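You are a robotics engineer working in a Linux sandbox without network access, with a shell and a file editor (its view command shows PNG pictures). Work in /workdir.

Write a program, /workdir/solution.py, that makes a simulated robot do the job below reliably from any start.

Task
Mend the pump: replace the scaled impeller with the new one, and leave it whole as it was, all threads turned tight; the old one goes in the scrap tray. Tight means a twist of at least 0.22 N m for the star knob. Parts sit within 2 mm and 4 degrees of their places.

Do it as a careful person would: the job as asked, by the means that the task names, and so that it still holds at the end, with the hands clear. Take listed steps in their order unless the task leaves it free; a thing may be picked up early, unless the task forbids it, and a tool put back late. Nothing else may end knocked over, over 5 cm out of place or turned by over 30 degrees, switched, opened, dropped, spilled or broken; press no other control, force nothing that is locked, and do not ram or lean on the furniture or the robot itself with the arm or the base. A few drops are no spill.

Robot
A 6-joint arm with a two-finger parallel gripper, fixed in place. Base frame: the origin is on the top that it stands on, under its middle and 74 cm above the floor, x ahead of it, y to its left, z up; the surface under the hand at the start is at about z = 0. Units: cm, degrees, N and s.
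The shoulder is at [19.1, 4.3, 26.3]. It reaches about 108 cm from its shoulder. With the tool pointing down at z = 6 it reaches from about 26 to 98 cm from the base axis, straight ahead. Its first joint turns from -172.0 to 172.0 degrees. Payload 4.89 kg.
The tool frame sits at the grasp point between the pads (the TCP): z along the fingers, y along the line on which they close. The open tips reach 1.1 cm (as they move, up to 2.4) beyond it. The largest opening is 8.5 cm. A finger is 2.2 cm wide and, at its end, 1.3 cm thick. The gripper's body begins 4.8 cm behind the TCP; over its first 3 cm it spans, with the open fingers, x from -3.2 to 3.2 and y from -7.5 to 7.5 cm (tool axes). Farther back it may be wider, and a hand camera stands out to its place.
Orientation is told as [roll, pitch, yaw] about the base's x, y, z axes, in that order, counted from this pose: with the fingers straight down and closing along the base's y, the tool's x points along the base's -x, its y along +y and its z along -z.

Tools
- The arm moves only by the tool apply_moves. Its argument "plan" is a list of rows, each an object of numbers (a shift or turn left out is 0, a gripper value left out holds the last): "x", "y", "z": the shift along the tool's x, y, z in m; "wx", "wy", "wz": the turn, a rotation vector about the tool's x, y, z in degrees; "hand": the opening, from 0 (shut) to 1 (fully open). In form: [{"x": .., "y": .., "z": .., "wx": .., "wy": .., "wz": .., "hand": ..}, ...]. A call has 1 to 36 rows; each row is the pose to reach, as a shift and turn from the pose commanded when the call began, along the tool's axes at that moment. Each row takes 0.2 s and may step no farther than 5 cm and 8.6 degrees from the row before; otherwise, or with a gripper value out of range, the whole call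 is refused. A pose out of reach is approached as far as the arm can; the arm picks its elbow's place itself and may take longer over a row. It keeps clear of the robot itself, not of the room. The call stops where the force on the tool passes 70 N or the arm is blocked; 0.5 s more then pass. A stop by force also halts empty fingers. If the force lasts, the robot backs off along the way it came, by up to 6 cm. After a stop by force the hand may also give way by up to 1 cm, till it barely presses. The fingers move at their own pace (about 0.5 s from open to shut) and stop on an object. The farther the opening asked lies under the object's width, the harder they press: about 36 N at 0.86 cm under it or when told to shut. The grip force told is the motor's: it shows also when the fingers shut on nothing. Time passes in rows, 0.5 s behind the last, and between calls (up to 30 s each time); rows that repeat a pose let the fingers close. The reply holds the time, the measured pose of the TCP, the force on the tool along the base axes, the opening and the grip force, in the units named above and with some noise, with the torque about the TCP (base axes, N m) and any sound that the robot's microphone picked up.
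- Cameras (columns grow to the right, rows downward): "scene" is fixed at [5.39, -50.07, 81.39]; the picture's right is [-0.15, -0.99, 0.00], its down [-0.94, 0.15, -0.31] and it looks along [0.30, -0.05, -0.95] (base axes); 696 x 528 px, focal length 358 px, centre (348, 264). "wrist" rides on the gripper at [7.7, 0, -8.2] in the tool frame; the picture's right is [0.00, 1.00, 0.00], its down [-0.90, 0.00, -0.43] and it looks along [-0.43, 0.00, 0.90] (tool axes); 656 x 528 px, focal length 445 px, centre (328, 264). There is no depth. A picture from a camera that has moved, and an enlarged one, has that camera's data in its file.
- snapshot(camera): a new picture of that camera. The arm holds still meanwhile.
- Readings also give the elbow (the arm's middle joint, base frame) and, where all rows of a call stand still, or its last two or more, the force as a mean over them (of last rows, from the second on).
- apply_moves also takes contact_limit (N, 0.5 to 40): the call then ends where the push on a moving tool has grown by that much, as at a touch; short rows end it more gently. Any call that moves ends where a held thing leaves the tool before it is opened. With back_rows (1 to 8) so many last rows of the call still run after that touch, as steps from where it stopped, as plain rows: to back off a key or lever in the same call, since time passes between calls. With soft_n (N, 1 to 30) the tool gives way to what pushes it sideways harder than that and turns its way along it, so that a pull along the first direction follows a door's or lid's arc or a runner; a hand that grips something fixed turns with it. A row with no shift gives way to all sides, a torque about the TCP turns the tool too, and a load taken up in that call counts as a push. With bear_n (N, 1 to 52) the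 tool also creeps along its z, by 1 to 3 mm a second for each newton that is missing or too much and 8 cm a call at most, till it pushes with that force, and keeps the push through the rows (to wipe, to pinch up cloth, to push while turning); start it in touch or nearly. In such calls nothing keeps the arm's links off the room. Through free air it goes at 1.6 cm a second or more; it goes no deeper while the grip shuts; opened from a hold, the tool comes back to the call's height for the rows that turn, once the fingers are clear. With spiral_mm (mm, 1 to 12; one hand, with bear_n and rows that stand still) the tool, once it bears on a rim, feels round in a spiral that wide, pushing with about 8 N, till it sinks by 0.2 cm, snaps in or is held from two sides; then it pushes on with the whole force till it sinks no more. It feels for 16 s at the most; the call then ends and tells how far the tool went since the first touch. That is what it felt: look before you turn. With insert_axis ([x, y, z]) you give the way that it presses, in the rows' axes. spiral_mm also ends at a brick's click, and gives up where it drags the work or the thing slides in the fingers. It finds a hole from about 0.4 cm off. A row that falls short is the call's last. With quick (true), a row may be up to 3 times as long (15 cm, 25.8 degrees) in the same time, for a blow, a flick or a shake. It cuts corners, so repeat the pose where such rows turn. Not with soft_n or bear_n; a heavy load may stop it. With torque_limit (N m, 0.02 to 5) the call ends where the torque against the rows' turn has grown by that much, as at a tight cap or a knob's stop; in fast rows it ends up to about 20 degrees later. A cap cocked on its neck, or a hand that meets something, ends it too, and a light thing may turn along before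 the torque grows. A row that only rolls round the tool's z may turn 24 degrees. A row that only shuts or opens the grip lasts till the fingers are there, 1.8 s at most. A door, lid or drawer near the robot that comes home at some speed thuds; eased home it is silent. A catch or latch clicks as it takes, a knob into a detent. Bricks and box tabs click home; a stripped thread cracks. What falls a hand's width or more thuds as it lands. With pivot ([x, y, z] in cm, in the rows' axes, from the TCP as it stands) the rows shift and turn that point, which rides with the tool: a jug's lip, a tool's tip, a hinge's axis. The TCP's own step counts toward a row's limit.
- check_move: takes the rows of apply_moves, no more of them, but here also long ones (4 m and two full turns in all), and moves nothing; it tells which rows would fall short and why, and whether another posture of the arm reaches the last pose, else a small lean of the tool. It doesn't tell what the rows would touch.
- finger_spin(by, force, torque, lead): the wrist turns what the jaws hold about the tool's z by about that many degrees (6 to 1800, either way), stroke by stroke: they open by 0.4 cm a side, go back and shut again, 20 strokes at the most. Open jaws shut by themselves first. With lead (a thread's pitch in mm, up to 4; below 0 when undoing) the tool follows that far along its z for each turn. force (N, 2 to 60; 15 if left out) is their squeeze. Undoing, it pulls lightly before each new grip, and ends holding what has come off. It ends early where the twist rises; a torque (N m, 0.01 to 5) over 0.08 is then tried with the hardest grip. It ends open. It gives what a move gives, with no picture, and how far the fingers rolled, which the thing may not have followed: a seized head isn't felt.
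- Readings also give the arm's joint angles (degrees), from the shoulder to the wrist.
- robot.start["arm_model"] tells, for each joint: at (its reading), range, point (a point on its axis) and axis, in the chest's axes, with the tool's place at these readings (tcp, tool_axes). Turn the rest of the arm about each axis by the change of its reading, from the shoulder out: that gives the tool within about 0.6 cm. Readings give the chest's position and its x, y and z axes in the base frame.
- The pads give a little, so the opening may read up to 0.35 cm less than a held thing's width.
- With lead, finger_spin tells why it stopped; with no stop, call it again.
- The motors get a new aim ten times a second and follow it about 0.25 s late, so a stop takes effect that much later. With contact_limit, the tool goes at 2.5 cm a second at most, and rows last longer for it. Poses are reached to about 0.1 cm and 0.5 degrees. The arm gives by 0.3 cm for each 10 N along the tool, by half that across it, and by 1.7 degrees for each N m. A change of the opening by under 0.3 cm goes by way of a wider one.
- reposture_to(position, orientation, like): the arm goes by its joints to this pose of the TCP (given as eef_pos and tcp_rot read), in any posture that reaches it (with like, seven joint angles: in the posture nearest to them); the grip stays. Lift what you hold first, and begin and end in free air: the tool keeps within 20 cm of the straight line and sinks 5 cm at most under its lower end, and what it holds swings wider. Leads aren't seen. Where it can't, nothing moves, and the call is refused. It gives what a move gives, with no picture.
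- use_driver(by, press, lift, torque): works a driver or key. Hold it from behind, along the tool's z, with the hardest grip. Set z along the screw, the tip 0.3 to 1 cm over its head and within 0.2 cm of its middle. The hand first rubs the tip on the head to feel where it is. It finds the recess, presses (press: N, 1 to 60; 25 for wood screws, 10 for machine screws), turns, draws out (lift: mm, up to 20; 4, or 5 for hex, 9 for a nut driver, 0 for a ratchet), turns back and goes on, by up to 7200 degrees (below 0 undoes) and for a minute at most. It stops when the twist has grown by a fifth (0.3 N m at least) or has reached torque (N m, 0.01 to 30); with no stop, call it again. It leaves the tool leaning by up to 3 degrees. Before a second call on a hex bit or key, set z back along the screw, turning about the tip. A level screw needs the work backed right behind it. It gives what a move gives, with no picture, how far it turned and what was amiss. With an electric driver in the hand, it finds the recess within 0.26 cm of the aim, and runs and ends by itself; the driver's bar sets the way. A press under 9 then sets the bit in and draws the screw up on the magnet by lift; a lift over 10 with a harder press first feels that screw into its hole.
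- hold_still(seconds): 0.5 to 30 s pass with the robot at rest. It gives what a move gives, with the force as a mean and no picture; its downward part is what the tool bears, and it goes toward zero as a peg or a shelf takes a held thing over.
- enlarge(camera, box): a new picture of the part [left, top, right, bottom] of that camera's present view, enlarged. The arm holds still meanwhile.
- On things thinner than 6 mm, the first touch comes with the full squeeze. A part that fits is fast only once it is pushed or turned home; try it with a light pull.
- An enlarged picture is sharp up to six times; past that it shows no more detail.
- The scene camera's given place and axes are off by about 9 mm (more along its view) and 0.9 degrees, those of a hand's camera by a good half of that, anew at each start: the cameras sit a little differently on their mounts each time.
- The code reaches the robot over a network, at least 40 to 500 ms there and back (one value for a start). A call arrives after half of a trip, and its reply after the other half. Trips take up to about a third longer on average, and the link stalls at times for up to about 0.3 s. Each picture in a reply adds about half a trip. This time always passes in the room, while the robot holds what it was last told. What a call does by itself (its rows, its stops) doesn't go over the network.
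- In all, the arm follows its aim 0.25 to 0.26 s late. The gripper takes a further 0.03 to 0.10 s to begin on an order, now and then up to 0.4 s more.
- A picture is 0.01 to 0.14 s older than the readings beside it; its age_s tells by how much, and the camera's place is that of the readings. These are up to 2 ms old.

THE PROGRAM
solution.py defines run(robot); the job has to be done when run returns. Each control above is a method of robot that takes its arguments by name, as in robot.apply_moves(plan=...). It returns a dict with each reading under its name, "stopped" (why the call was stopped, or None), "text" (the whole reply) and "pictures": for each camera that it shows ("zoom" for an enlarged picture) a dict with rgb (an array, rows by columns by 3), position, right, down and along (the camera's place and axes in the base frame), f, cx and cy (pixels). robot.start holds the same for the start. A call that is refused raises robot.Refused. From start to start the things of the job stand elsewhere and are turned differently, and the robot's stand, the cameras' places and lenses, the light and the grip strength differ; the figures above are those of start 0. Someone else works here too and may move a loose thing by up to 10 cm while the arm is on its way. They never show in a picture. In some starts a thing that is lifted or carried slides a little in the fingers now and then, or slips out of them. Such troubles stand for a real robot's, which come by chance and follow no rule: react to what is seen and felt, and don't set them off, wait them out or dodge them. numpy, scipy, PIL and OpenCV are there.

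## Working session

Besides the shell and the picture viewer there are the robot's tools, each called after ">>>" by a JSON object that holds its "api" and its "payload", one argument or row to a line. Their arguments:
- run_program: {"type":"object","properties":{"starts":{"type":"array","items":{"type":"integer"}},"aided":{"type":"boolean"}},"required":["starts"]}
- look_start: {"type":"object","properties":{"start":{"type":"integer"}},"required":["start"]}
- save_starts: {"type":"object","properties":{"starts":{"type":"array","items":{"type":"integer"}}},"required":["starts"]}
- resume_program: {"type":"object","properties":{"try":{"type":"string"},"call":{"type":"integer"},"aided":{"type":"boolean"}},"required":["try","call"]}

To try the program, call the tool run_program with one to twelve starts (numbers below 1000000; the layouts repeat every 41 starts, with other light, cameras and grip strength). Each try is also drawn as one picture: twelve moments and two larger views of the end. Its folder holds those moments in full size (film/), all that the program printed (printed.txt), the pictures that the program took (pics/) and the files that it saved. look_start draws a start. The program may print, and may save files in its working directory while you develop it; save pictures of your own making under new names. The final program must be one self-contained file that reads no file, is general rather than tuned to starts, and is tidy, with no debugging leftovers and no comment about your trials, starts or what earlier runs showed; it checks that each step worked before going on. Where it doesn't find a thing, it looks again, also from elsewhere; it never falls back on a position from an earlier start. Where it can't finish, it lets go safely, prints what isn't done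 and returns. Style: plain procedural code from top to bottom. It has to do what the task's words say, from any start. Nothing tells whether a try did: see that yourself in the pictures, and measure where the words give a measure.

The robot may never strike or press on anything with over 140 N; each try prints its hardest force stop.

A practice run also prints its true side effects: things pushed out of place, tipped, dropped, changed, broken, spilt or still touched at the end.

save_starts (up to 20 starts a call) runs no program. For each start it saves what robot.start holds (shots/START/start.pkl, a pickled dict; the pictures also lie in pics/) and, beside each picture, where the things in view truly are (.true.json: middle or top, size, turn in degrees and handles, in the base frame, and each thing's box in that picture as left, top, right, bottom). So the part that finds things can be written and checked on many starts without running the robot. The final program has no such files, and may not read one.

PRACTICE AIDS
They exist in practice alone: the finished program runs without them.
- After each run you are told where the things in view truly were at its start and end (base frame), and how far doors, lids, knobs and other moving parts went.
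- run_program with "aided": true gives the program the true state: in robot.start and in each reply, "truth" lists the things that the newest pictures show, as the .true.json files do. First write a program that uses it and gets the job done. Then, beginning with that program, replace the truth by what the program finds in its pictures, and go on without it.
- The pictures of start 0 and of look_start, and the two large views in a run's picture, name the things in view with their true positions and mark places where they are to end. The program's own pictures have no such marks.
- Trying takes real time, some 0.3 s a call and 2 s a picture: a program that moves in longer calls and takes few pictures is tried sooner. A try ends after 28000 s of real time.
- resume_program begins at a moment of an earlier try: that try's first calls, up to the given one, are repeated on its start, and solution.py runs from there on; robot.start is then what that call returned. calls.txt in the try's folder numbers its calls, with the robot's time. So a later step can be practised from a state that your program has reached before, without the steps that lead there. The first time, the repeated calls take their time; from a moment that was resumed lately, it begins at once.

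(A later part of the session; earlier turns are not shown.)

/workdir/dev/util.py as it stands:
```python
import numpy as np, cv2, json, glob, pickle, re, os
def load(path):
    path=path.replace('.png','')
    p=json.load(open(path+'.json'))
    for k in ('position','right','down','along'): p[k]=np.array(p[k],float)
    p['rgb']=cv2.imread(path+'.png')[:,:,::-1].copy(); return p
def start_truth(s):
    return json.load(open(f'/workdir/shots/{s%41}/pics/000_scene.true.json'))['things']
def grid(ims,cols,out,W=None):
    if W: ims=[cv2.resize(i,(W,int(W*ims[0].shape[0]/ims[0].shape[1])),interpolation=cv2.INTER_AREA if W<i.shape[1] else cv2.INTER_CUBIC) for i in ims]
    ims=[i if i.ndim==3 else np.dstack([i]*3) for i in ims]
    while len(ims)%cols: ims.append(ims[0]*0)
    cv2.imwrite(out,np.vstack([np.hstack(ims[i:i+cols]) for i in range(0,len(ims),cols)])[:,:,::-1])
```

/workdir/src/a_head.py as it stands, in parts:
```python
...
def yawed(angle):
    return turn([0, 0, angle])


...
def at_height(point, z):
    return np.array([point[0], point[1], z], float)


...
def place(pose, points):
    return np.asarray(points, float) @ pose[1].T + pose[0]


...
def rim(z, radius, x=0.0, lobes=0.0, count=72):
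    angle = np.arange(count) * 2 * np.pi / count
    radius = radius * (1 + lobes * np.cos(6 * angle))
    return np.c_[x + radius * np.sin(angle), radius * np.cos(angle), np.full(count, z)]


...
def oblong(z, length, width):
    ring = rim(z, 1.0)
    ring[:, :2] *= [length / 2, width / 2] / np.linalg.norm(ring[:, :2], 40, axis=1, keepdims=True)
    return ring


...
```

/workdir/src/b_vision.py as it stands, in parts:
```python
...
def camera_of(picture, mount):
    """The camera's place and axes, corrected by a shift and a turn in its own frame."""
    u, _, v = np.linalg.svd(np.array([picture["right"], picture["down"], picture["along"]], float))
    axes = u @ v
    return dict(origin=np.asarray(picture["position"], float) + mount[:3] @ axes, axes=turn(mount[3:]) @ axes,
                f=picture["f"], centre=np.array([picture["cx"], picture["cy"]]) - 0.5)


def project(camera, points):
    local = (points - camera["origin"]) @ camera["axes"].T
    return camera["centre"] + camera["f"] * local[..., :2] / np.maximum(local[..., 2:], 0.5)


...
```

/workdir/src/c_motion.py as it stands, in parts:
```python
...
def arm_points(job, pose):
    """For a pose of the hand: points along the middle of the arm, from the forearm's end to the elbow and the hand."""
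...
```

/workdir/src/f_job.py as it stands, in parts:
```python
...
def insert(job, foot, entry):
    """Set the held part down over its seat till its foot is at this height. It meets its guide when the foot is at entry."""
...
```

>>> {"api": "run_program", "payload": {
  "starts": [0,7,31,50,54,70,74,55],
  "aided": true
}}

```text
start 0: the program ran to its end; ended at 1030 s after 216 calls; force stops 0; side effects: none; picture: runs/017_start0/film.png
truly, at the start (base frame, cm): new impeller middle [15.7, -74.1, 3.5], turned 5.0 degrees; pump cover middle [30.5, -65.0, 13.1], turned 90.0 degrees; star knob middle [30.5, -71.6, 13.4], turned 90.0 degrees; star knob middle [30.5, -58.4, 13.4], turned 90.0 degrees; scaled impeller middle [30.5, -65.0, 9.4], turned 90.0 degrees; pump scrap top [30.6, -47.4, 0.4], turned 173.0 degrees; scrap tray middle [30.6, -47.4, 1.8], turned 173.0 degrees
truly, at the end (base frame, cm): new impeller middle [30.4, -65.1, 9.4], turned -69.0 degrees; pump cover middle [30.4, -65.0, 13.1], turned 90.0 degrees; star knob middle [30.5, -71.6, 13.4], turned 5.0 degrees; star knob middle [30.5, -58.4, 13.4], turned -106.0 degrees; scaled impeller middle [30.5, -47.5, 3.9], turned 90.0 degrees; scrap tray middle [30.6, -47.4, 1.8], turned 173.0 degrees

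start 7: the program ran to its end; ended at 532 s after 83 calls; force stops 0; side effects: pump cover is still touched; picture: runs/017_start7/film.png
truly, at the start (base frame, cm): new impeller middle [26.5, -77.9, 3.5], turned 17.0 degrees; pump cover middle [30.3, -65.0, 13.1], turned 90.0 degrees; star knob middle [30.3, -71.6, 13.4], turned 90.0 degrees; star knob middle [30.3, -58.4, 13.4], turned 90.0 degrees; scaled impeller middle [30.3, -65.0, 9.4], turned 90.0 degrees; pump scrap top [25.4, -44.3, 0.4], turned 95.0 degrees
truly, at the end (base frame, cm): new impeller middle [26.5, -77.9, 3.5], turned 17.0 degrees; pump cover middle [7.3, -41.0, 17.4], turned 58.0 degrees; star knob middle [38.2, -33.9, 1.4], turned 120.0 degrees; star knob middle [29.3, -28.0, 1.4], turned 105.0 degrees; scaled impeller middle [30.3, -65.0, 9.4], turned 90.0 degrees; pump scrap top [25.4, -44.3, 0.4], turned 95.0 degrees; scrap tray middle [25.4, -44.3, 1.8], turned 95.0 degrees; leaflet middle [2.1, -73.3, 13.3], turned 100.0 degrees
n any(send(job, poses[first:first + 30], **options) for first in range(0, len(poses), 30))
               ~~~~^^^^^^^^^^^^^^^^^^^^^^^^^^^^^^^^^^^^^^^^^
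  File "solution.py", line 559, in send
    raise RuntimeError("a place is out of the arm's reach")
RuntimeError: a place is out of the arm's reach

start 31: the program ran to its end; ended at 1462 s after 752 calls; force stops 0; side effects: none; picture: runs/017_start31/film.png
truly, at the start (base frame, cm): new impeller middle [76.3, 13.1, 3.5], turned -48.0 degrees; pump cover middle [55.0, 30.5, 13.1], turned 180.0 degrees; star knob middle [61.6, 30.5, 13.3], turned 180.0 degrees; star knob middle [48.4, 30.5, 13.3], turned 180.0 degrees; pump scrap top [37.1, 34.4, 0.4], turned -168.0 degrees; scrap tray middle [37.1, 34.4, 1.8], turned -168.0 degrees; leaflet middle [43.3, 3.0, 13.3], turned 177.0 degrees
truly, at the end (base frame, cm): new impeller middle [69.1, 17.7, 3.5], turned -42.0 degrees; pump cover middle [77.1, 34.7, 2.5], turned -180.0 degrees; star knob middle [88.1, 10.5, 1.4], turned 150.0 degrees; star knob middle [85.1, 20.7, 1.4], turned -180.0 degrees; scaled impeller middle [37.2, 34.6, 3.9], turned -165.0 degrees; pump scrap top [37.1, 34.4, 0.4], turned -168.0 degrees; leaflet middle [43.7, 3.2, 13.3], turned 175.0 degrees; scrap tray middle [37.1, 34.4, 1.8], turned -168.0 degrees
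, line 1209, in fit_part
    pick_up(job, part)
    ~~~~~~~^^^^^^^^^^^
  File "solution.py", line 1317, in g
    r = f(*a, **k)
  File "solution.py", line 1082, in pick_up
    raise RuntimeError(f"the {thing.shape['name']} could not be stood up")
RuntimeError: the new impeller could not be stood up

start 50: the program ran to its end; ended at 1606 s after 764 calls; force stops 0; side effects: none; picture: runs/017_start50/film.png
truly, at the start (base frame, cm): new impeller middle [72.5, 7.7, 3.5], turned 144.0 degrees; pump cover middle [50.0, 20.5, 13.1], turned 180.0 degrees; star knob middle [56.6, 20.5, 13.3], turned 180.0 degrees; star knob middle [43.4, 20.5, 13.3], turned 180.0 degrees; pump scrap top [30.0, 23.1, 0.4], turned -147.0 degrees; scrap tray middle [30.0, 23.1, 1.8], turned -147.0 degrees
truly, at the end (base frame, cm): new impeller middle [65.8, 9.5, 3.5], turned 160.0 degrees; pump cover middle [71.9, 24.4, 2.5], turned 180.0 degrees; star knob middle [80.0, -1.5, 1.4], turned -135.0 degrees; star knob middle [82.8, 12.6, 1.4], turned 165.0 degrees; scaled impeller middle [29.7, 22.8, 3.9], turned -165.0 degrees; pump scrap top [30.0, 23.1, 0.4], turned -147.0 degrees; leaflet middle [38.5, -6.1, 13.3], turned -174.0 degrees; scrap tray middle [30.0, 23.1, 1.8], turned -147.0 degrees
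, line 1209, in fit_part
    pick_up(job, part)
    ~~~~~~~^^^^^^^^^^^
  File "solution.py", line 1317, in g
    r = f(*a, **k)
  File "solution.py", line 1082, in pick_up
    raise RuntimeError(f"the {thing.shape['name']} could not be stood up")
RuntimeError: the new impeller could not be stood up

start 54: the program ran to its end; ended at 1036 s after 228 calls; force stops 0; side effects: none; picture: runs/017_start54/film.png
truly, at the start (base frame, cm): new impeller middle [83.5, 14.4, 3.5], turned 103.0 degrees; pump cover middle [55.0, 25.5, 13.1], turned -180.0 degrees; star knob middle [61.6, 25.5, 13.3], turned -180.0 degrees; star knob middle [48.4, 25.5, 13.3], turned -180.0 degrees; scaled impeller middle [55.0, 25.5, 9.4], turned 180.0 degrees; pump scrap top [38.6, 17.1, 0.4], turned 170.0 degrees; leaflet middle [45.3, -4.1, 13.3], turned 175.0 degrees; scrap tray middle [38.6, 17.1, 1.8], turned 170.0 degrees
truly, at the end (base frame, cm): new impeller middle [55.0, 25.5, 9.4], turned -46.0 degrees; pump cover middle [55.0, 25.4, 13.1], turned -180.0 degrees; star knob middle [61.6, 25.5, 13.3], turned 118.0 degrees; star knob middle [48.4, 25.5, 13.3], turned -8.0 degrees; scaled impeller middle [38.3, 17.1, 3.9], turned -120.0 degrees; scrap tray middle [38.6, 17.1, 1.8], turned 170.0 degrees; leaflet middle [45.3, -4.1, 13.3], turned 175.0 degrees

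start 70: the program ran to its end; ended at 1041 s after 205 calls; force stops 0; side effects: none; picture: runs/017_start70/film.png
truly, at the start (base frame, cm): new impeller middle [53.4, -53.6, 3.5], turned -103.0 degrees; pump cover middle [39.3, -45.6, 13.1], turned 135.0 degrees; star knob middle [43.9, -50.3, 13.3], turned 135.0 degrees; star knob middle [34.6, -40.9, 13.3], turned 135.0 degrees; scaled impeller middle [39.3, -45.6, 9.4], turned 135.0 degrees; pump scrap top [15.1, -35.6, 0.4], turned 113.0 degrees; scrap tray middle [15.1, -35.6, 1.8], turned 113.0 degrees; leaflet middle [25.4, -76.9, 13.3], turned 150.0 degrees
truly, at the end (base frame, cm): new impeller middle [39.3, -45.5, 9.4], turned 152.0 degrees; pump cover middle [39.2, -45.5, 13.1], turned 135.0 degrees; star knob middle [43.9, -50.3, 13.3], turned -172.0 degrees; star knob middle [34.6, -40.9, 13.3], turned -107.0 degrees; scaled impeller middle [15.4, -35.6, 3.9], turned 105.0 degrees; pump scrap top [15.1, -35.6, 0.4], turned 113.0 degrees; leaflet middle [25.4, -76.9, 13.3], turned 150.0 degrees; scrap tray middle [15.1, -35.6, 1.8], turned 113.0 degrees

start 74: the program ran to its end; ended at 975 s after 199 calls; force stops 0; side effects: none; picture: runs/017_start74/film.png
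truly, at the start (base frame, cm): new impeller middle [80.6, -43.8, 3.5], turned 7.0 degrees; pump cover middle [60.5, -24.4, 13.1], turned 135.0 degrees; star knob middle [65.1, -29.0, 13.3], turned 135.0 degrees; star knob middle [55.8, -19.7, 13.3], turned 135.0 degrees; scaled impeller middle [60.5, -24.4, 9.4], turned 135.0 degrees; pump scrap top [42.2, -12.7, 0.4], turned -42.0 degrees; scrap tray middle [42.2, -12.7, 1.8], turned -42.0 degrees
truly, at the end (base frame, cm): new impeller middle [60.5, -24.5, 9.4], turned -82.0 degrees; pump cover middle [60.4, -24.5, 13.1], turned 135.0 degrees; star knob middle [65.1, -29.0, 13.3], turned 10.0 degrees; star knob middle [55.8, -19.7, 13.3], turned 73.0 degrees; scaled impeller middle [42.2, -12.9, 3.9], turned 135.0 degrees; pump scrap top [42.2, -12.7, 0.4], turned -42.0 degrees; scrap tray middle [42.2, -12.7, 1.8], turned -42.0 degrees

start 55: the program ran to its end; ended at 1077 s after 212 calls; force stops 0; side effects: none; picture: runs/017_start55/film.png
truly, at the start (base frame, cm): new impeller middle [50.0, 16.1, 3.5], turned -175.0 degrees; pump cover middle [50.0, 30.5, 13.1], turned -180.0 degrees; star knob middle [56.6, 30.5, 13.3], turned -180.0 degrees; star knob middle [43.4, 30.5, 13.3], turned -180.0 degrees; pump scrap top [35.0, 20.4, 0.4], turned -173.0 degrees; leaflet middle [56.2, -7.3, 13.3], turned -177.0 degrees
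truly, at the end (base frame, cm): new impeller middle [49.9, 30.6, 9.4], turned -70.0 degrees; pump cover middle [50.0, 30.4, 13.1], turned 180.0 degrees; star knob middle [56.6, 30.5, 13.3], turned -2.0 degrees; star knob middle [43.4, 30.5, 13.3], turned 50.0 degrees; scaled impeller middle [35.3, 20.5, 3.9], turned -174.0 degrees; pump scrap top [35.0, 20.4, 0.4], turned -173.0 degrees; scrap tray middle [35.0, 20.4, 1.8], turned -173.0 degrees
```

```bash
cd /workdir && dev/L 017_start7 "put_aside cover" 50 330; grep -n "parking_place\|out of reach" runs/017_start7/log.txt | cut -c1-400 | head -20
```

```text
>put_aside cover
>take cover
<choose_grasp cover -> G(30.26 -64.98 15.20 y-0.0 t0.0@0) w4.5 s0 
#67 25  t508 [30.08 -65.06 24.99] [0.4 -0.1 0.0] F [-0.5 -0.2 -0.5] Tz 0.04 w 6.65 j7 -80.8 
#68 1 {'cl': 5} t509 [30.19 -64.97 25.15] [0.3 -0.1 0.0] F [0.4 0.3 -0.4] Tz 0.0 w 6.65 j7 -80.8 
<spot cover 14 -> True q0.89 pose=(30.26 -64.99 10.59 y90.0 t0.0@133)
#70 12 {'cl': 5} t513 [30.25 -65.01 19.24] [-0.4 0.0 0.0] F [0.0 0.9 0.5] Tz -0.02 w 6.65 j7 -80.7 
<refit cover -> True q0.82 pose=(30.26 -64.98 10.61 y90.0 t0.0@114)
#72 9 {'cl': 5} t516 [30.22 -64.98 15.21] [-0.4 0.0 0.0] F [0.2 0.8 0.4] Tz 0.02 w 6.65 j7 -80.7 
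<refit cover -> True q0.81 pose=(30.25 -64.95 10.61 y90.0 t0.0@134)
#74 1 {'cl': 8} t518 [30.28 -64.91 15.21] [0.4 -0.1 0.0] F [-0.6 -0.5 0.3] Tz 0.02 w 6.65 j7 -80.7 
#75 1  t520 [30.28 -64.95 15.23] [0.1 -0.1 0.0] F [0.5 0.4 2.0] Tz 0.01 w 4.39 j7 -80.6 
TRUE pump cover [30.3 -64.9] y90.0 t0 z10.6
<take_hold cover 4.45 -> None 
#76 6 {'cl': 15} t522 [30.25 -64.97 17.71] [0.2 -0.1 0.0] F [0.2 -1.1 -1.2] Tz -0.01 w 4.39 j7 -80.7 
TRUE pump cover [30.3 -65.0] y90.0 t0 z13.1
<check_grip -> True q0.82 grasp=(0.01 -0.01 -4.69 y90.0 t0.1@48) part=(30.26 -64.96 13.02 y90.0 t0.1@-94)
<draw_up -> None 
<take -> None 
>park
<parking_place cover -> [6.26 -38.98 0.0] 
#78 16  t527 [7.25 -40.98 19.84] [0.1 0.2 -27.8] F [0.7 0.2 -0.9] Tz 0.02 w 4.38 j7 -79.4 out of reach approached as far as the arm can: row 14 (row 14: the arm would meet the robot's body; short by 
TRUE pump cover [7.3 -41.0] y58.0 t0 z14.9
!carry_over RuntimeError("a place is out of the arm's reach")
!park RuntimeError("a place is out of the arm's reach")
!put_aside RuntimeError("a place is out of the arm's reach")
#79 6 {'cl': 20} t528 [7.28 -41.0 19.83] [0.1 0.2 -27.7] F [0.2 -0.1 -0.6] Tz 0.0 w 4.38 j7 -79.4 out of reach approached as far as the arm can: row 1 (row 1: the arm would meet the robot's body; short by 0.
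TRUE pump cover [7.3 -41.0] y58.0 t0 z14.8
#80 6 {'cl': 20} t529 [7.28 -41.0 19.83] [0.1 0.2 -27.7] F [-0.9 0.3 -1.4] Tz 0.0 w 4.38 j7 -79.4 out of reach approached as far as the arm can: row 1 (row 1: the arm would meet the robot's body; short by 0.
#81 6 {'cl': 20} t530 [7.28 -41.0 19.83] [0.1 0.2 -27.7] F [0.3 0.4 -0.7] Tz -0.01 w 4.38 j7 -79.4 out of reach approached as far as the arm can: row 1 (row 1: the arm would meet the robot's body; short by 0.
#82 6 {'cl': 20} t531 [7.28 -41.0 19.83] [0.1 0.2 -27.7] F [-0.4 0.5 -1.1] Tz 0.02 w 4.38 j7 -79.4 out of reach approached as far as the arm can: row 1 (row 1: the arm would meet the robot's body; short by 0.
#83 6 {'cl': 20} t532 [7.28 -41.0 19.83] [0.1 0.2 -27.7] F [0.6 0.0 -1.2] Tz -0.02 w 4.38 j7 -79.4 out of reach approached as far as the arm can: row 1 (row 1: the arm would meet the robot's body; short by 0.
Traceback (most recent call last):
_run(_Proxy(robot))
~~~~^^^^^^^^^^^^^^^^^^^^^^^^^^^^^^^^^^^^^^^^^
RuntimeError: a place is out of the arm's reach

65:          <parking_place cover -> [6.26, -38.98, 0.0] 
66:        <parking_place star knob -> [38.26, -33.98, 0.0] 
114:          <parking_place cover -> [6.26, -38.98, 0.0] 
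115:        <parking_place star knob -> [29.26, -27.98, 0.0] 
158:      <parking_place cover -> [6.26, -38.98, 0.0] 
159:        #78 apply 16  t527 [7.25, -40.98, 19.84] [0.1, 0.2, -27.8] F [0.7, 0.2, -0.9] Tz 0.02 w 4.38 j7 -79.4 out of reach, approached as far as the arm can: row 14 (row 14: the arm would meet the robot's body; short by 
164:  #79 apply 6 {'contact_limit': 20} t528 [7.28, -41.0, 19.83] [0.1, 0.2, -27.7] F [0.2, -0.1, -0.6] Tz 0.0 w 4.38 j7 -79.4 out of reach, approached as far as the arm can: row 1 (row 1: the arm would meet the robot's body; short by 0.
166:  #80 apply 6 {'contact_limit': 20} t529 [7.28, -41.0, 19.83] [0.1, 0.2, -27.7] F [-0.9, 0.3, -1.4] Tz 0.0 w 4.38 j7 -79.4 out of reach, approached as far as the arm can: row 1 (row 1: the arm would meet the robot's body; short by 0.
167:  #81 apply 6 {'contact_limit': 20} t530 [7.28, -41.0, 19.83] [0.1, 0.2, -27.7] F [0.3, 0.4, -0.7] Tz -0.01 w 4.38 j7 -79.4 out of reach, approached as far as the arm can: row 1 (row 1: the arm would meet the robot's body; short by 0.
168:  #82 apply 6 {'contact_limit': 20} t531 [7.28, -41.0, 19.83] [0.1, 0.2, -27.7] F [-0.4, 0.5, -1.1] Tz 0.02 w 4.38 j7 -79.4 out of reach, approached as far as the arm can: row 1 (row 1: the arm would meet the robot's body; short by 0.
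169:  #83 apply 6 {'contact_limit': 20} t532 [7.28, -41.0, 19.83] [0.1, 0.2, -27.7] F [0.6, 0.0, -1.2] Tz -0.02 w 4.38 j7 -79.4 out of reach, approached as far as the arm can: row 1 (row 1: the arm would meet the robot's body; short by 0.
```

```bash
cd /workdir && dev/L 017_start50 "fit_part new" 400 170 | grep -v "^#\|TRUE" | head -40;  dev/L 017_start31 "fit_part new" 400 170 | grep -v "^#\|TRUE" | head -24; grep -h "parking_place" runs/017_start{31,50}/log.txt | uniq | head -20
```

```text
>fit_part new impeller
>pick_up new impeller
>take new impeller
<choose_grasp new impeller -> G(72.46 8.08 7.96 y75.0 t15.0@75) w2.2 s15 
<spot new impeller 14 -> True q0.74 pose=(72.36 7.59 0.14 y-0.0 t0.0@131)
<refit new impeller -> True q0.84 pose=(72.35 7.60 0.13 y-0.0 t0.0@104)
<refit new impeller -> True q0.85 pose=(72.34 7.57 0.15 y-0.0 t0.0@97)
<take_hold new impeller 2.20 -> None 
<check_grip -> True q0.88 grasp=(1.83 -0.01 -7.80 y-75.2 t15.2@180) part=(72.29 7.64 2.58 y0.0 t0.0@97)
<draw_up -> None 
<take -> None 
>park
<parking_place new impeller -> [65.91 9.46 0.0] 
<carry_over [65.91 9.46 0.0] -> (65.91 9.46 0.00 y-0.2 t0.0@75) 
<is_bare [65.91 9.46 0.0] 3.00 -> True 
<spot new impeller 8 -> True q0.79 pose=(65.74 9.43 0.13 y-0.2 t0.0@79)
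<set_down (65.91 9.46 0.00 y-0.2 t0.0@75) -> True 
<park -> None 
>take new impeller
<choose_grasp new impeller -> G(65.83 9.78 7.99 y74.8 t15.0@75) w2.2 s15 
<spot new impeller 14 -> True q0.80 pose=(65.75 9.42 0.19 y-0.2 t0.0@107)
<refit new impeller -> True q0.82 pose=(65.74 9.42 0.17 y-0.2 t0.0@97)
<refit new impeller -> True q0.87 pose=(65.73 9.40 0.15 y-0.2 t0.1@97)
<take_hold new impeller 2.20 -> None 
<check_grip -> True q0.92 grasp=(1.83 0.02 -7.75 y-74.7 t14.9@-179) part=(65.80 9.44 2.69 y-0.2 t0.1@97)
<draw_up -> None 
<take -> None 
>park
<parking_place new impeller -> [65.91 9.46 0.0] 
<carry_over [65.91 9.46 0.0] -> (65.91 9.46 0.00 y0.3 t0.0@-105) 
<is_bare [65.91 9.46 0.0] 3.00 -> True 
<spot new impeller 8 -> True q0.83 pose=(65.78 9.44 0.15 y0.4 t0.0@78)
<set_down (65.91 9.46 0.00 y0.3 t0.0@-105) -> True 
<park -> None 
>take new impeller
<choose_grasp new impeller -> G(65.87 9.79 8.00 y75.4 t15.0@75) w2.2 s15 
<spot new impeller 14 -> True q0.82 pose=(65.78 9.46 0.15 y0.4 t0.0@102)
<refit new impeller -> True q0.84 pose=(65.78 9.44 0.16 y0.4 t0.0@92)
<refit new impeller -> True q0.82 pose=(65.74 9.42 0.15 y0.4 t0.1@94)
<take_hold new impeller 2.20 -> None 
>fit_part new impeller
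>pick_up new impeller
>take new impeller
<choose_grasp new impeller -> G(76.27 13.60 7.96 y75.0 t15.0@75) w2.2 s15 
<sightings 1 [[0.66 (76.30 13.13 0.14 y-0.0 t0.0@137)]]
<spot new impeller 14 -> True q0.67 pose=(76.30 13.13 0.14 y-0.0 t0.0@141)
<refit new impeller -> True q0.85 pose=(76.31 13.09 0.13 y-0.0 t0.0@112)
<refit new impeller -> True q0.81 pose=(76.31 13.09 0.12 y-0.0 t0.0@99)
<take_hold new impeller 2.20 -> None 
<check_grip -> True q0.88 grasp=(1.67 0.02 -7.80 y-75.2 t15.1@180) part=(76.26 13.06 2.47 y-0.1 t0.0@97)
<draw_up -> None 
<take -> None 
>park
<parking_place new impeller -> [69.04 17.61 0.0] 
<carry_over [69.04 17.61 0.0] -> (69.04 17.61 0.00 y-0.2 t0.0@-160) 
<is_bare [69.04 17.61 0.0] 3.00 -> True 
<spot new impeller 8 -> True q0.80 pose=(69.04 17.67 0.13 y-0.1 t0.0@118)
<set_down (69.04 17.61 0.00 y-0.2 t0.0@-160) -> True 
<park -> None 
>take new impeller
<choose_grasp new impeller -> G(69.14 18.02 7.98 y74.9 t15.0@75) w2.2 s15 
<sightings 1 [[0.68 (69.03 17.70 0.14 y-0.0 t0.0@177)]]
<spot new impeller 14 -> True q0.00 pose=(69.03 17.70 0.14 y-0.0 t0.0@177)
<refit new impeller -> True q0.77 pose=(69.03 17.66 0.13 y-0.0 t0.0@126)
          <parking_place cover -> [77.04, 34.61, 0.0] 
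        <parking_place star knob -> [85.04, 20.61, 0.0] 
          <parking_place cover -> [77.04, 34.61, 0.0] 
        <parking_place star knob -> [75.04, 1.61, 0.0] 
          <parking_place cover -> [77.04, 34.61, 0.0] 
        <parking_place star knob -> [88.04, 10.61, 0.0] 
      <parking_place cover -> [77.04, 34.61, 0.0] 
        <parking_place new impeller -> [69.04, 17.61, 0.0] 
          <parking_place cover -> [71.91, 24.46, 0.0] 
        <parking_place star knob -> [68.91, -3.54, 0.0] 
          <parking_place cover -> [71.91, 24.46, 0.0] 
        <parking_place star knob -> [82.91, 12.46, 0.0] 
          <parking_place cover -> [71.91, 24.46, 0.0] 
        <parking_place star knob -> [79.91, -1.54, 0.0] 
      <parking_place cover -> [71.91, 24.46, 0.0] 
        <parking_place new impeller -> [65.91, 9.46, 0.0] 
```

```bash
cd /workdir && grep -n "leant" runs/017_*/log.txt | cut -c1-260 | head; grep -n "out of reach" runs/017_*/log.txt | grep -v start7/ | cut -c1-260 | head -5; sed -n 1,400p runs/016_start54/calls.txt | grep -n "^ *7[5-7]\b\|^ *93\b" | cut -c1-300; dev/L 017_start31 "75.04" 14 200; python - <<'E'
import sys,time; sys.path.insert(0,'/workdir/dev')
from lib import *
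job=SimpleNamespace(base=np.array([6.,0])); job.shoulder=at_height(job.base,26.3)
L=(np.array([45.3,-4.1,0]),yawed(175))
wedge=place(L,[[x,-9.65+13.5*t,26.5*t] for x in np.linspace(-21,21,85) for t in np.linspace(0,1,60)])
for p,r in (([79.18,17.83,16.48],[-44.0,-12.4,153.9]),([78.97,17.12,17.15],[-44.1,-12.3,153.9])):
    pose=(np.array(p),Rotation.from_euler('xyz',r,degrees=True).as_matrix()); A=arm_points(job,pose)
    print(np.linalg.norm(A[:,None]-wedge,axis=2).min(1))
for s in range(40):
    d=pickle.load(open(f'shots/{s}/start.pkl','rb')); print(s,np.round(d['pictures']['scene']['position']),end='; ')
E
```

```text
runs/017_start31/log.txt:120:          #60 apply 20 {'contact_limit': 4.0} t460 [75.67, 1.77, 5.91] [-0.8, 0.8, 120.3] F [0.1, 0.5, 0.1] Tz 0.03 w 3.47 j7 -129.9 the forearm leant on something, up to 54 N | hardest press of base, trunk or arm so far: 78 N | st
runs/017_start31/log.txt:128:          #62 apply 20  t465 [87.67, 10.72, 40.58] [-0.1, -0.1, 119.8] F [0.0, 0.5, -1.4] Tz 0.0 w 3.47 j7 -121.8 the forearm leant on something, up to 32 N | hardest press of base, trunk or arm so far: 78 N | stops so far: 1
runs/017_start50/log.txt:70:          #36 apply 20 {'contact_limit': 4.0} t262 [69.86, -4.48, 8.05] [-1.2, 1.2, 119.7] F [0.3, -0.9, 0.7] Tz -0.01 w 3.48 j7 -135.8 the forearm leant on something, up to 80 N | hardest press of base, trunk or arm so far: 80 N | 
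runs/017_start55/log.txt:37:    #21 apply 11 {'contact_limit': 5} t65 [43.36, 30.58, 16.66] [0.0, -0.3, -161.5] F [1.1, -0.1, 0.7] Tz 0.01 w 5.12 j7 -175.4 out of reach, approached as far as the arm can: row 8 (row 8: joint 6 at its end (1 is at the shoulder);
runs/017_start55/log.txt:43:    #24 apply 11 {'contact_limit': 5} t70 [43.4, 30.61, 16.64] [0.4, 0.2, -161.5] F [0.4, 0.6, -0.4] Tz 0.01 w 5.12 j7 -175.1 out of reach, approached as far as the arm can: row 8 (row 8: joint 6 at its end (1 is at the shoulder); s
runs/017_start55/log.txt:49:    #27 apply 11 {'contact_limit': 5} t75 [43.36, 30.53, 16.62] [0.5, 0.2, -161.3] F [0.0, -0.2, 0.4] Tz 0.01 w 5.12 j7 -175.3 out of reach, approached as far as the arm can: row 8 (row 8: joint 6 at its end (1 is at the shoulder); 
75:75 135.9 s apply_moves
76:76 141.4 s apply_moves
77:77 142.1 s apply_moves
93:93 179.8 s apply_moves
<parking_place star knob -> [75.04 1.61 0.0] 
#57 22  t453 [75.11 1.68 40.5] [0.0 0.2 120.2] F [0.1 -0.4 -0.4] Tz -0.01 w 3.47 j7 -129.9 
TRUE star knob [75.1 1.6] y151.0 t0 z37.7
<carry_over [75.04 1.61 0.0] -> (75.04 1.61 0.00 y150.5 t0.0@-24) 
<is_bare [75.04 1.61 0.0] 3.00 -> True 
#59 8  t455 [75.03 1.79 11.85] [-0.1 0.2 120.2] F [0.2 -0.8 -0.6] Tz 0.01 w 3.47 j7 -129.9 
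TRUE star knob [75.1 1.7] y151.0 t0 z9.0
#60 20 {'cl': 4.0} t460 [75.67 1.77 5.91] [-0.8 0.8 120.3] F [0.1 0.5 0.1] Tz 0.03 w 3.47 j7 -129.9 the forearm leant on something up to 54 N | hardest press of base trunk or arm so far: 78 N | stops 
TRUE star knob [75.7 1.7] y151.0 t1 z3.0 ; leaflet [43.9 3.1] y175.0 t1 z0.0
TRUE star knob [75.7 1.7] y151.0 t1 z3.4
<check_grip -> True q0.89 grasp=(-0.06 0.02 -2.88 y30.5 t0.0@52) part=(75.74 1.70 3.03 y150.8 t1.1@165)
<set_down (75.04 1.61 0.00 y150.5 t0.0@-24) -> False 
<parking_place cover -> [77.04 34.61 0.0] 
<parking_place star knob -> [88.04 10.61 0.0] 
[ 6.43  9.48 12.55 15.64 18.74 21.83 24.93 28.03 31.13  7.94  6.47  9.32 14.06 14.06 14.19 15.88]
[ 7.25 10.21 13.22 16.25 19.3  22.35 25.41 28.47 31.53  8.89  7.13  9.41 13.86 13.86 13.92 15.55]
0 [  5. -50.  81.]; 1 [ 39. -50.  66.]; 2 [  6. -65.  82.]; 3 [  6. -50.  66.]; 4 [  6. -50.  81.]; 5 [  6. -65.  82.]; 6 [  6. -50.  66.]; 7 [ 40. -50.  81.]; 8 [ 22. -65.  81.]; 9 [40. 64. 66.]; 10 [40. 64. 66.]; 11 [ 40. -50.  65.]; 12 [40. 64. 82.]; 13 [ 6. 64. 66.]; 14 [40. 64. 82.]; 15 [ 6. 64. 82.]; 16 [  6. -65.  82.]; 17 [40. 64. 66.]; 18 [ 22. -64.  82.]; 19 [ 22. -64.  81.]; 20 [  6. -65.  82.]; 21 [ 39. -65.  81.]; 22 [22. 64. 82.]; 23 [40. 50. 81.]; 24 [23. 49. 66.]; 25 [ 5. 64. 66.]; 26 [40. 64. 82.]; 27 [  5. -50.  65.]; 28 [  6. -50.  82.]; 29 [  6. -50.  66.]; 30 [40. 64. 82.]; 31 [40. 65. 81.]; 32 [  6. -65.  66.]; 33 [41. 64. 82.]; 34 [  5. -65.  81.]; 35 [22. 49. 66.]; 36 [40. 64. 66.]; 37 [ 6. 64. 66.]; 38 [  5. -65.  81.]; 39 [ 6. 50. 66.]; 
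```

View /workdir/runs/017_start7/film.png

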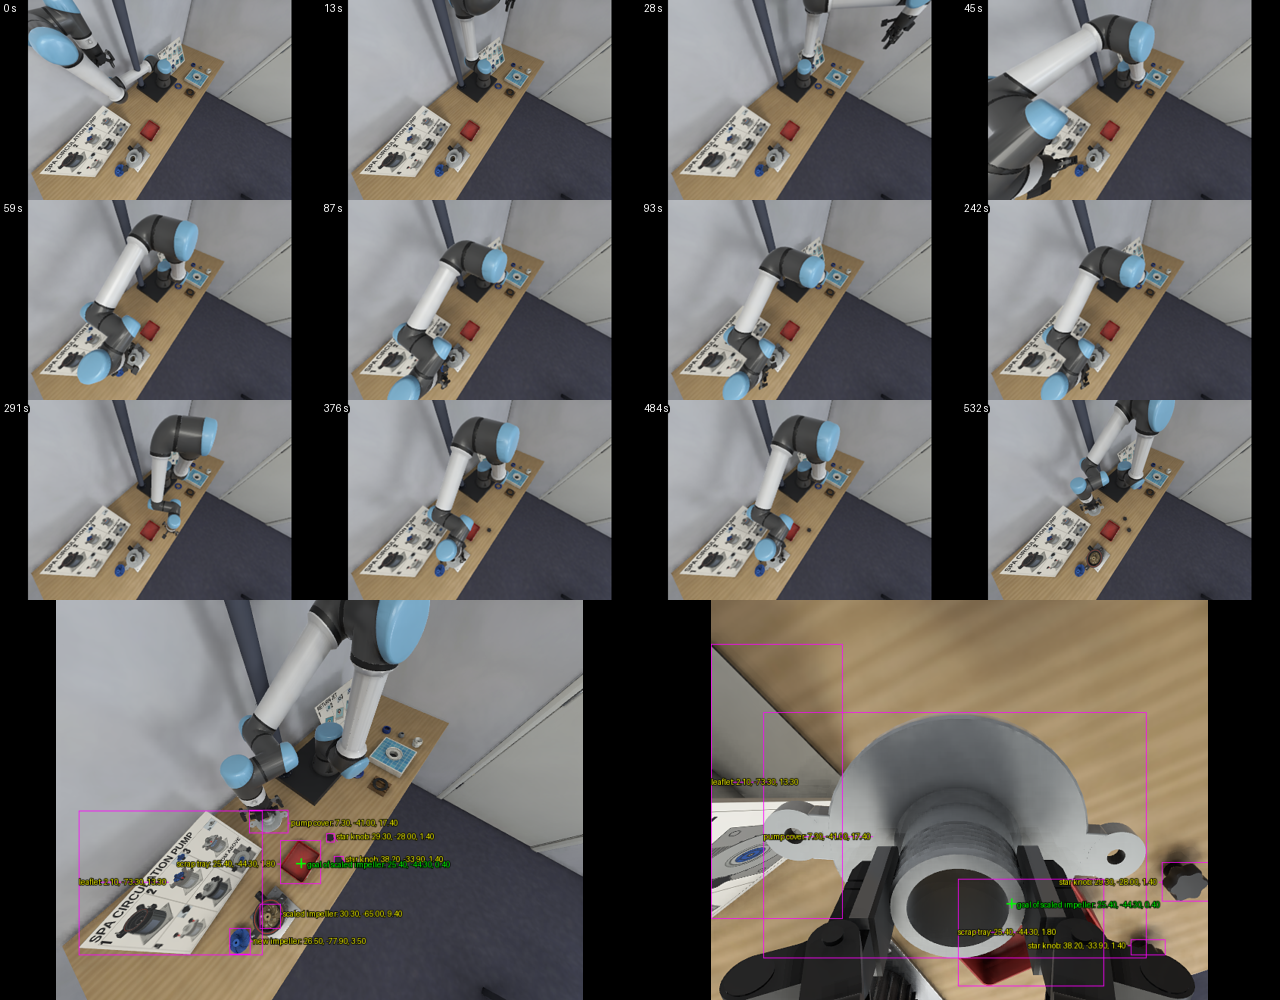

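```bash
cd /workdir && grep -rh "check" runs/0*/log.txt runs/0*/printed.txt 2>/dev/null | grep -v check_grip | cut -c1-330 | sort | uniq -c | sort -rn | head -12; python - <<'E'
import sys,time; sys.path.insert(0,'/workdir/dev')
from lib import *
ims=[]
for s in (0,4,7,28,27,14,35,13,12,31,22,36):
    p=load(f'shots/{s}/pics/000_scene'); cam=camera_of(p,np.zeros(6)); im=p['rgb'].copy()
    for y in (-22,22):
        for z in range(4,70,8):
            for q in project(cam,rim(z,3,count=16)+[-13,y,0]): cv2.circle(im,tuple(np.round(q).astype(int)),1,(255,0,0) if z>4 else (0,255,0),-1)
    ims.append(im)
grid(ims,4,'/tmp/m.png',W=480)
E
```

```text
(no output)
```

View /tmp/m.png

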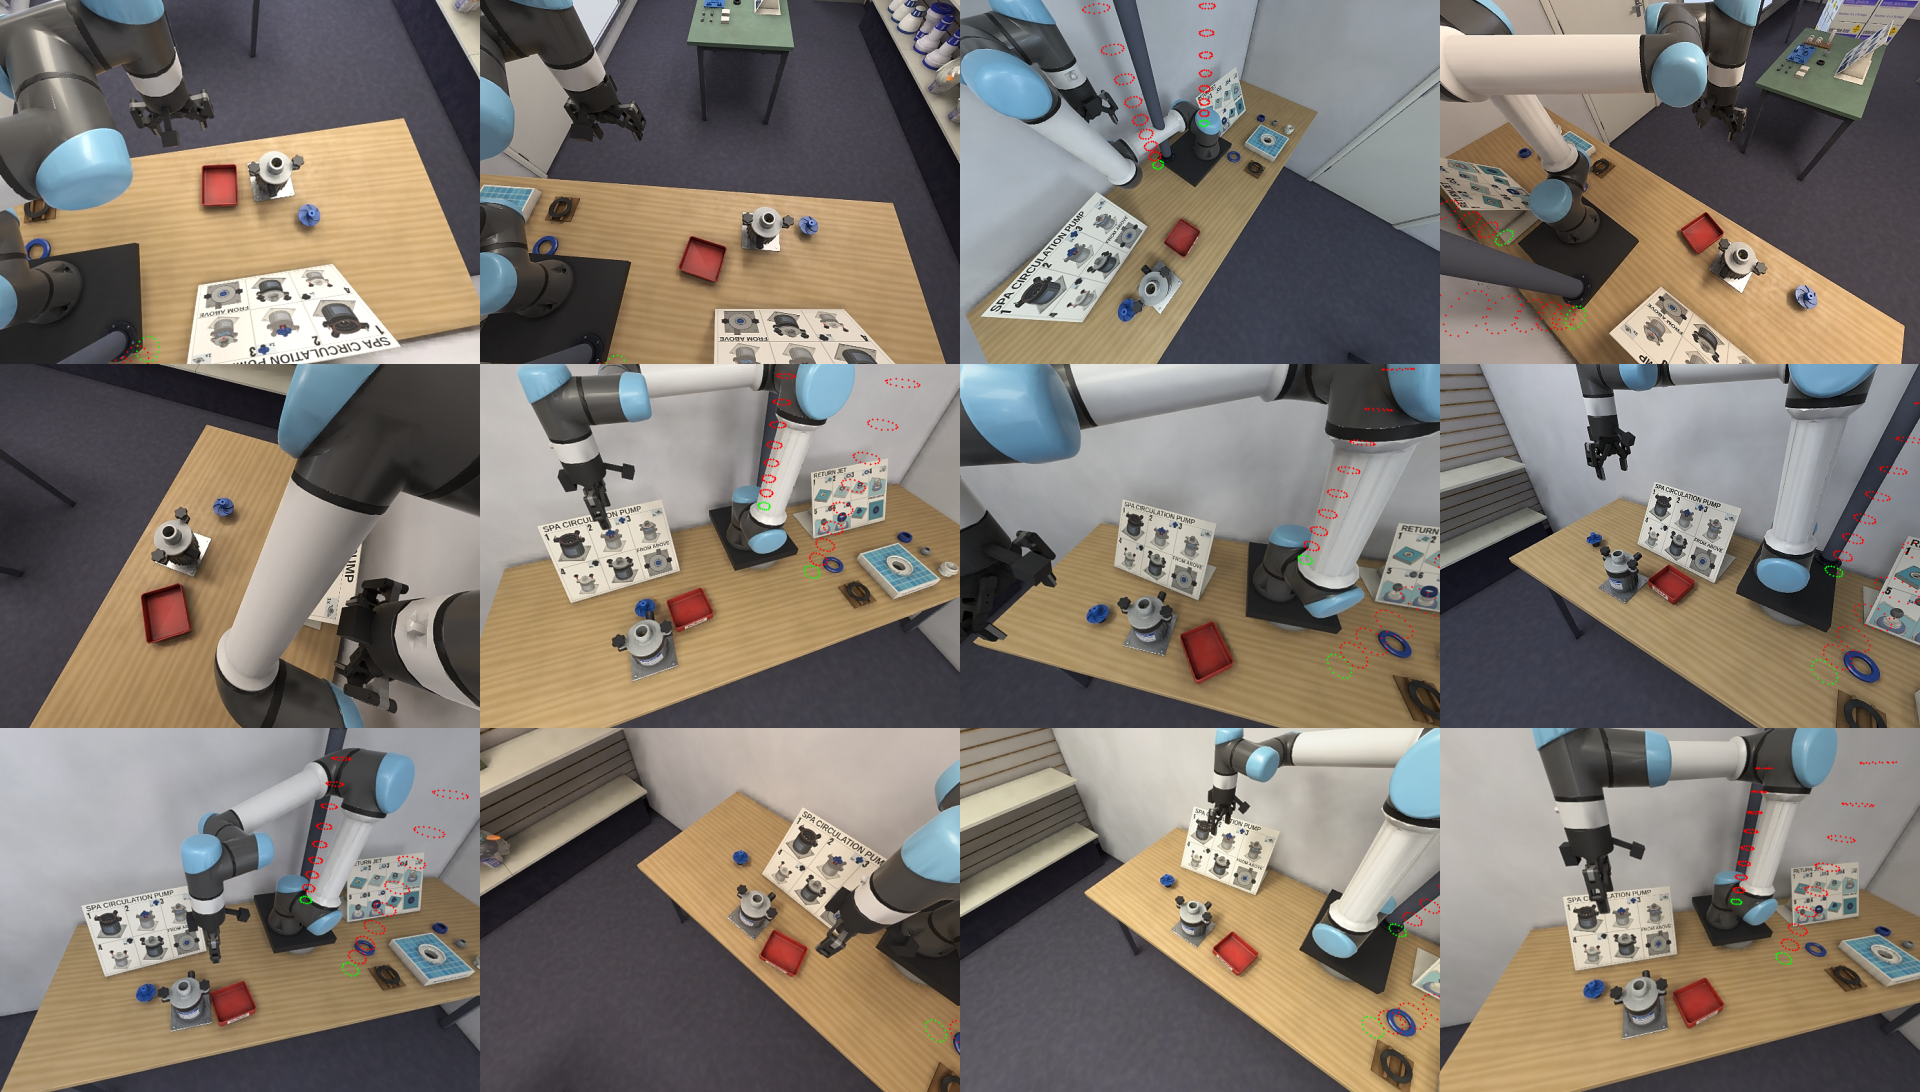

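```bash
cd /workdir && python - <<'E'
import sys,time; sys.path.insert(0,'/workdir/dev')
from lib import *
ims=[]
for s in (0,7,28,13,12,36):
    p=load(f'shots/{s}/pics/000_scene'); cam=camera_of(p,np.zeros(6)); im=p['rgb'].copy()
    for z in range(10,70,8):
        for q in project(cam,rim(z,2.5,count=16)+[-9,-15,0]): cv2.circle(im,tuple(np.round(q).astype(int)),1,(255,0,0) if z>10 else (0,255,0),-1)
    for q in project(cam,oblong(10,30,30)+[1,-4,0]): cv2.circle(im,tuple(np.round(q).astype(int)),1,(255,255,0),-1)
    ims.append(im)
grid(ims,3,'/tmp/m.png',W=620)
E
```

```text
(no output)
```

View /tmp/m.png

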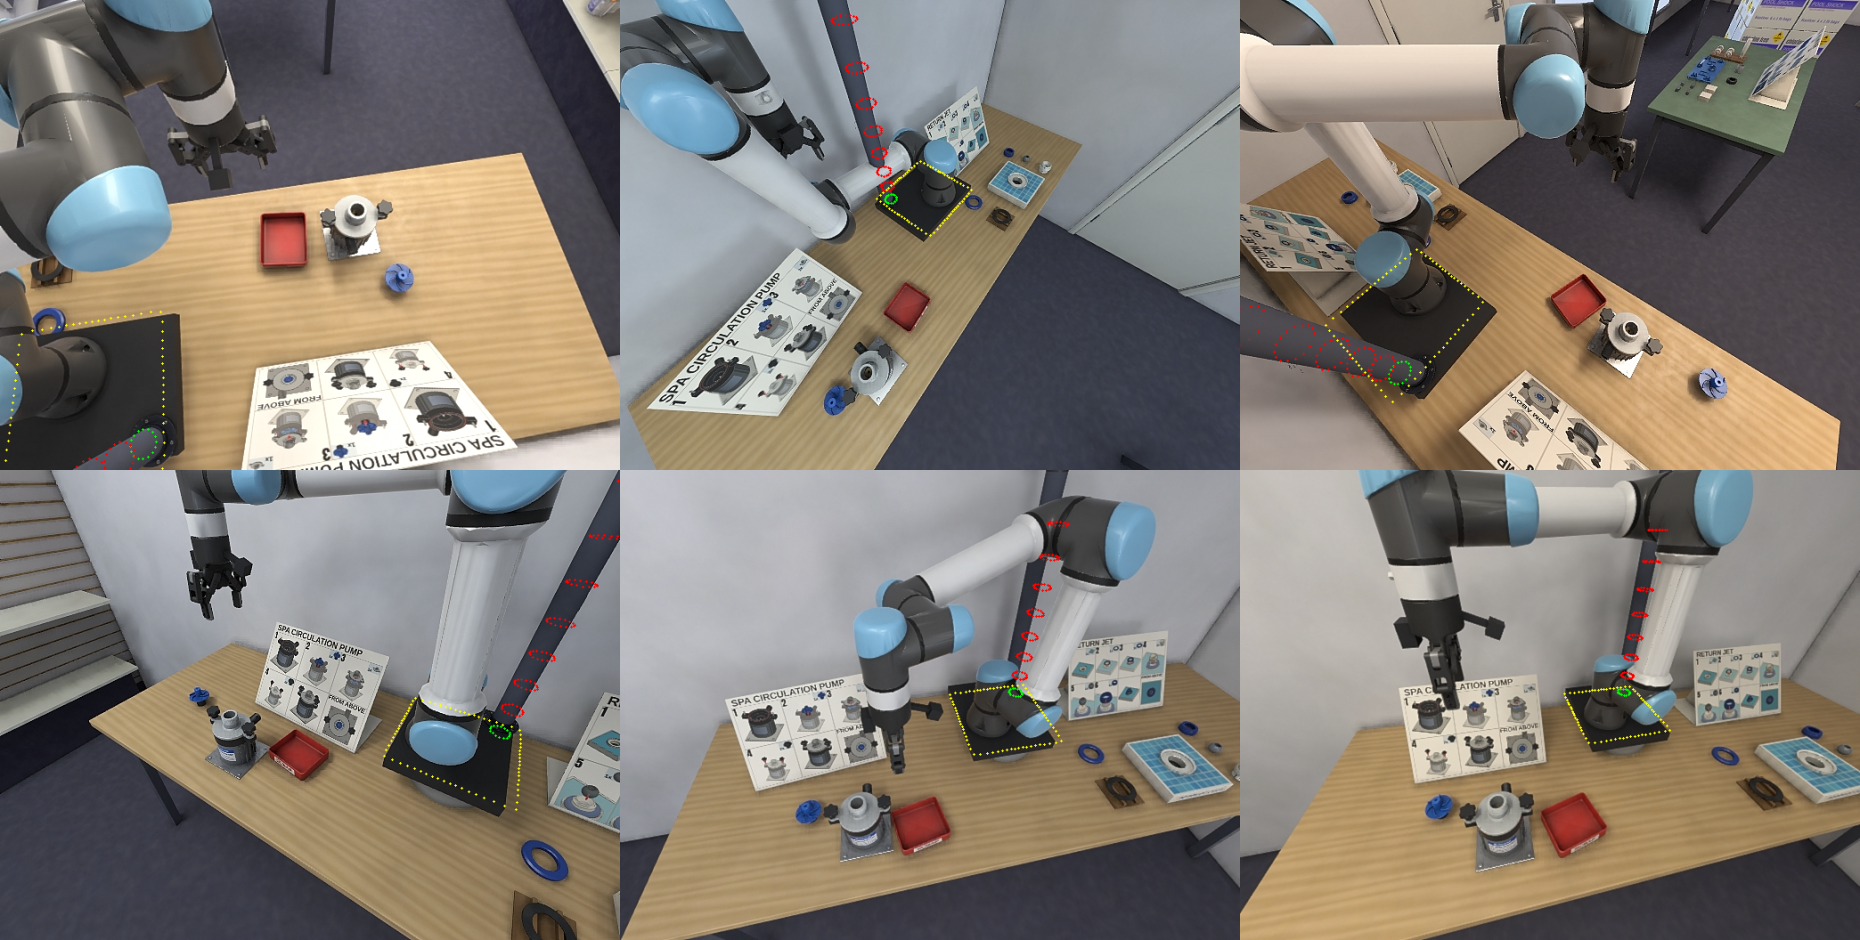

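```bash
cd /workdir && python - <<'E'
import sys,time; sys.path.insert(0,'/workdir/dev')
from lib import *
job=SimpleNamespace(base=np.array([6.,0])); job.shoulder=at_height(job.base,26.3)
def f(c,yaw,p,r):
    L=(np.array(c),yawed(yaw))
    wedge=place(L,[[x,-9.65+13.5*t,26.5*t] for x in np.linspace(-21,21,85) for t in np.linspace(0,1,60)])
    pose=(np.array(p),Rotation.from_euler('xyz',r,degrees=True).as_matrix()); A=arm_points(job,pose)
    print(np.linalg.norm(A[:,None]-wedge,axis=2).min(1)[:13])
f([43.3,3,0],177,[75.04,1.7,5.91],[0,0,120])
f([38.5,-6.1,0],-174,[68.9,-3.54,8.05],[0,0,120])
print('no contact'); f([38.5,-6.1,0],-174,[72.5,7.7,7.5],[0,0,120]); f([43.3,3,0],177,[76.3,13.1,7.5],[0,0,120])
f([38.5,-6.1,0],-174,[79.9,-1.54,2.8],[0,0,120]); f([38.5,-6.1,0],-174,[82.9,12.5,2.8],[0,0,120]);f([43.3,3,0],177,[88,10.6,2.8],[0,0,120]);f([43.3,3,0],177,[85,20.6,2.8],[0,0,120])
E
sed -n 70,74p runs/017_start50/log.txt | cut -c1-330; grep -h "TRUE" runs/017_start50/log.txt | grep -o "leaflet[^;]*" | uniq
```

```text
[ 8.63 10.11 12.33 14.97 17.84 20.85 23.94 27.08 30.27 12.34  7.07  3.63  6.53]
[ 7.97 10.14 13.04 16.28 19.7  23.22 26.8  30.41 34.05 10.88  6.93  5.94  8.96]
no contact
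[ 6.23  9.23 12.57 15.94 19.31 22.69 26.07 29.45 32.84  5.44  7.29 11.96 17.12]
[ 5.92  8.39 11.33 14.3  17.29 20.29 23.3  26.31 29.32  6.06  6.66 10.89 15.94]
[ 9.06  6.63  7.54 10.19 13.17 16.31 19.52 22.79 26.08 11.12  8.6   9.52 12.89]
[14.62 11.75 10.46 11.49 14.01 16.69 19.41 22.17 24.96 13.29 15.43 18.78 22.8 ]
[13.51  9.44  6.84  7.47  9.79 12.11 14.44 16.76 19.08 14.08 13.62 15.17 18.1 ]
[14.35 11.46  9.88 10.57 12.14 13.99 16.02 18.18 20.42 13.18 15.1  18.32 22.27]
          #36 apply 20 {'contact_limit': 4.0} t262 [69.86, -4.48, 8.05] [-1.2, 1.2, 119.7] F [0.3, -0.9, 0.7] Tz -0.01 w 3.48 j7 -135.8 the forearm leant on something, up to 80 N | hardest press of base, trunk or arm so far: 80 N | stops so far: 1 | stopped in row 15: the arm was blocked (forearm on something outside); the comma
      TRUE star knob [69.9, -4.5] y150.0 t2 z5.1 ; leaflet [38.5, -6.1] y-174.0 t0 z0.0
            #37 snaps wrist w13
          <check_grip -> True q0.87 grasp=(-0.06 -0.01 -2.93 y30.2 t0.0@-23) part=(69.98 -4.55 5.12 y149.9 t1.7@165)
        <set_down (68.91 -3.54 0.00 y149.9 t0.0@88) -> False 
leaflet [38.5, -6.7] y-175.0 t0 z0.0
leaflet [38.5, -6.1] y-174.0 t0 z0.0
```

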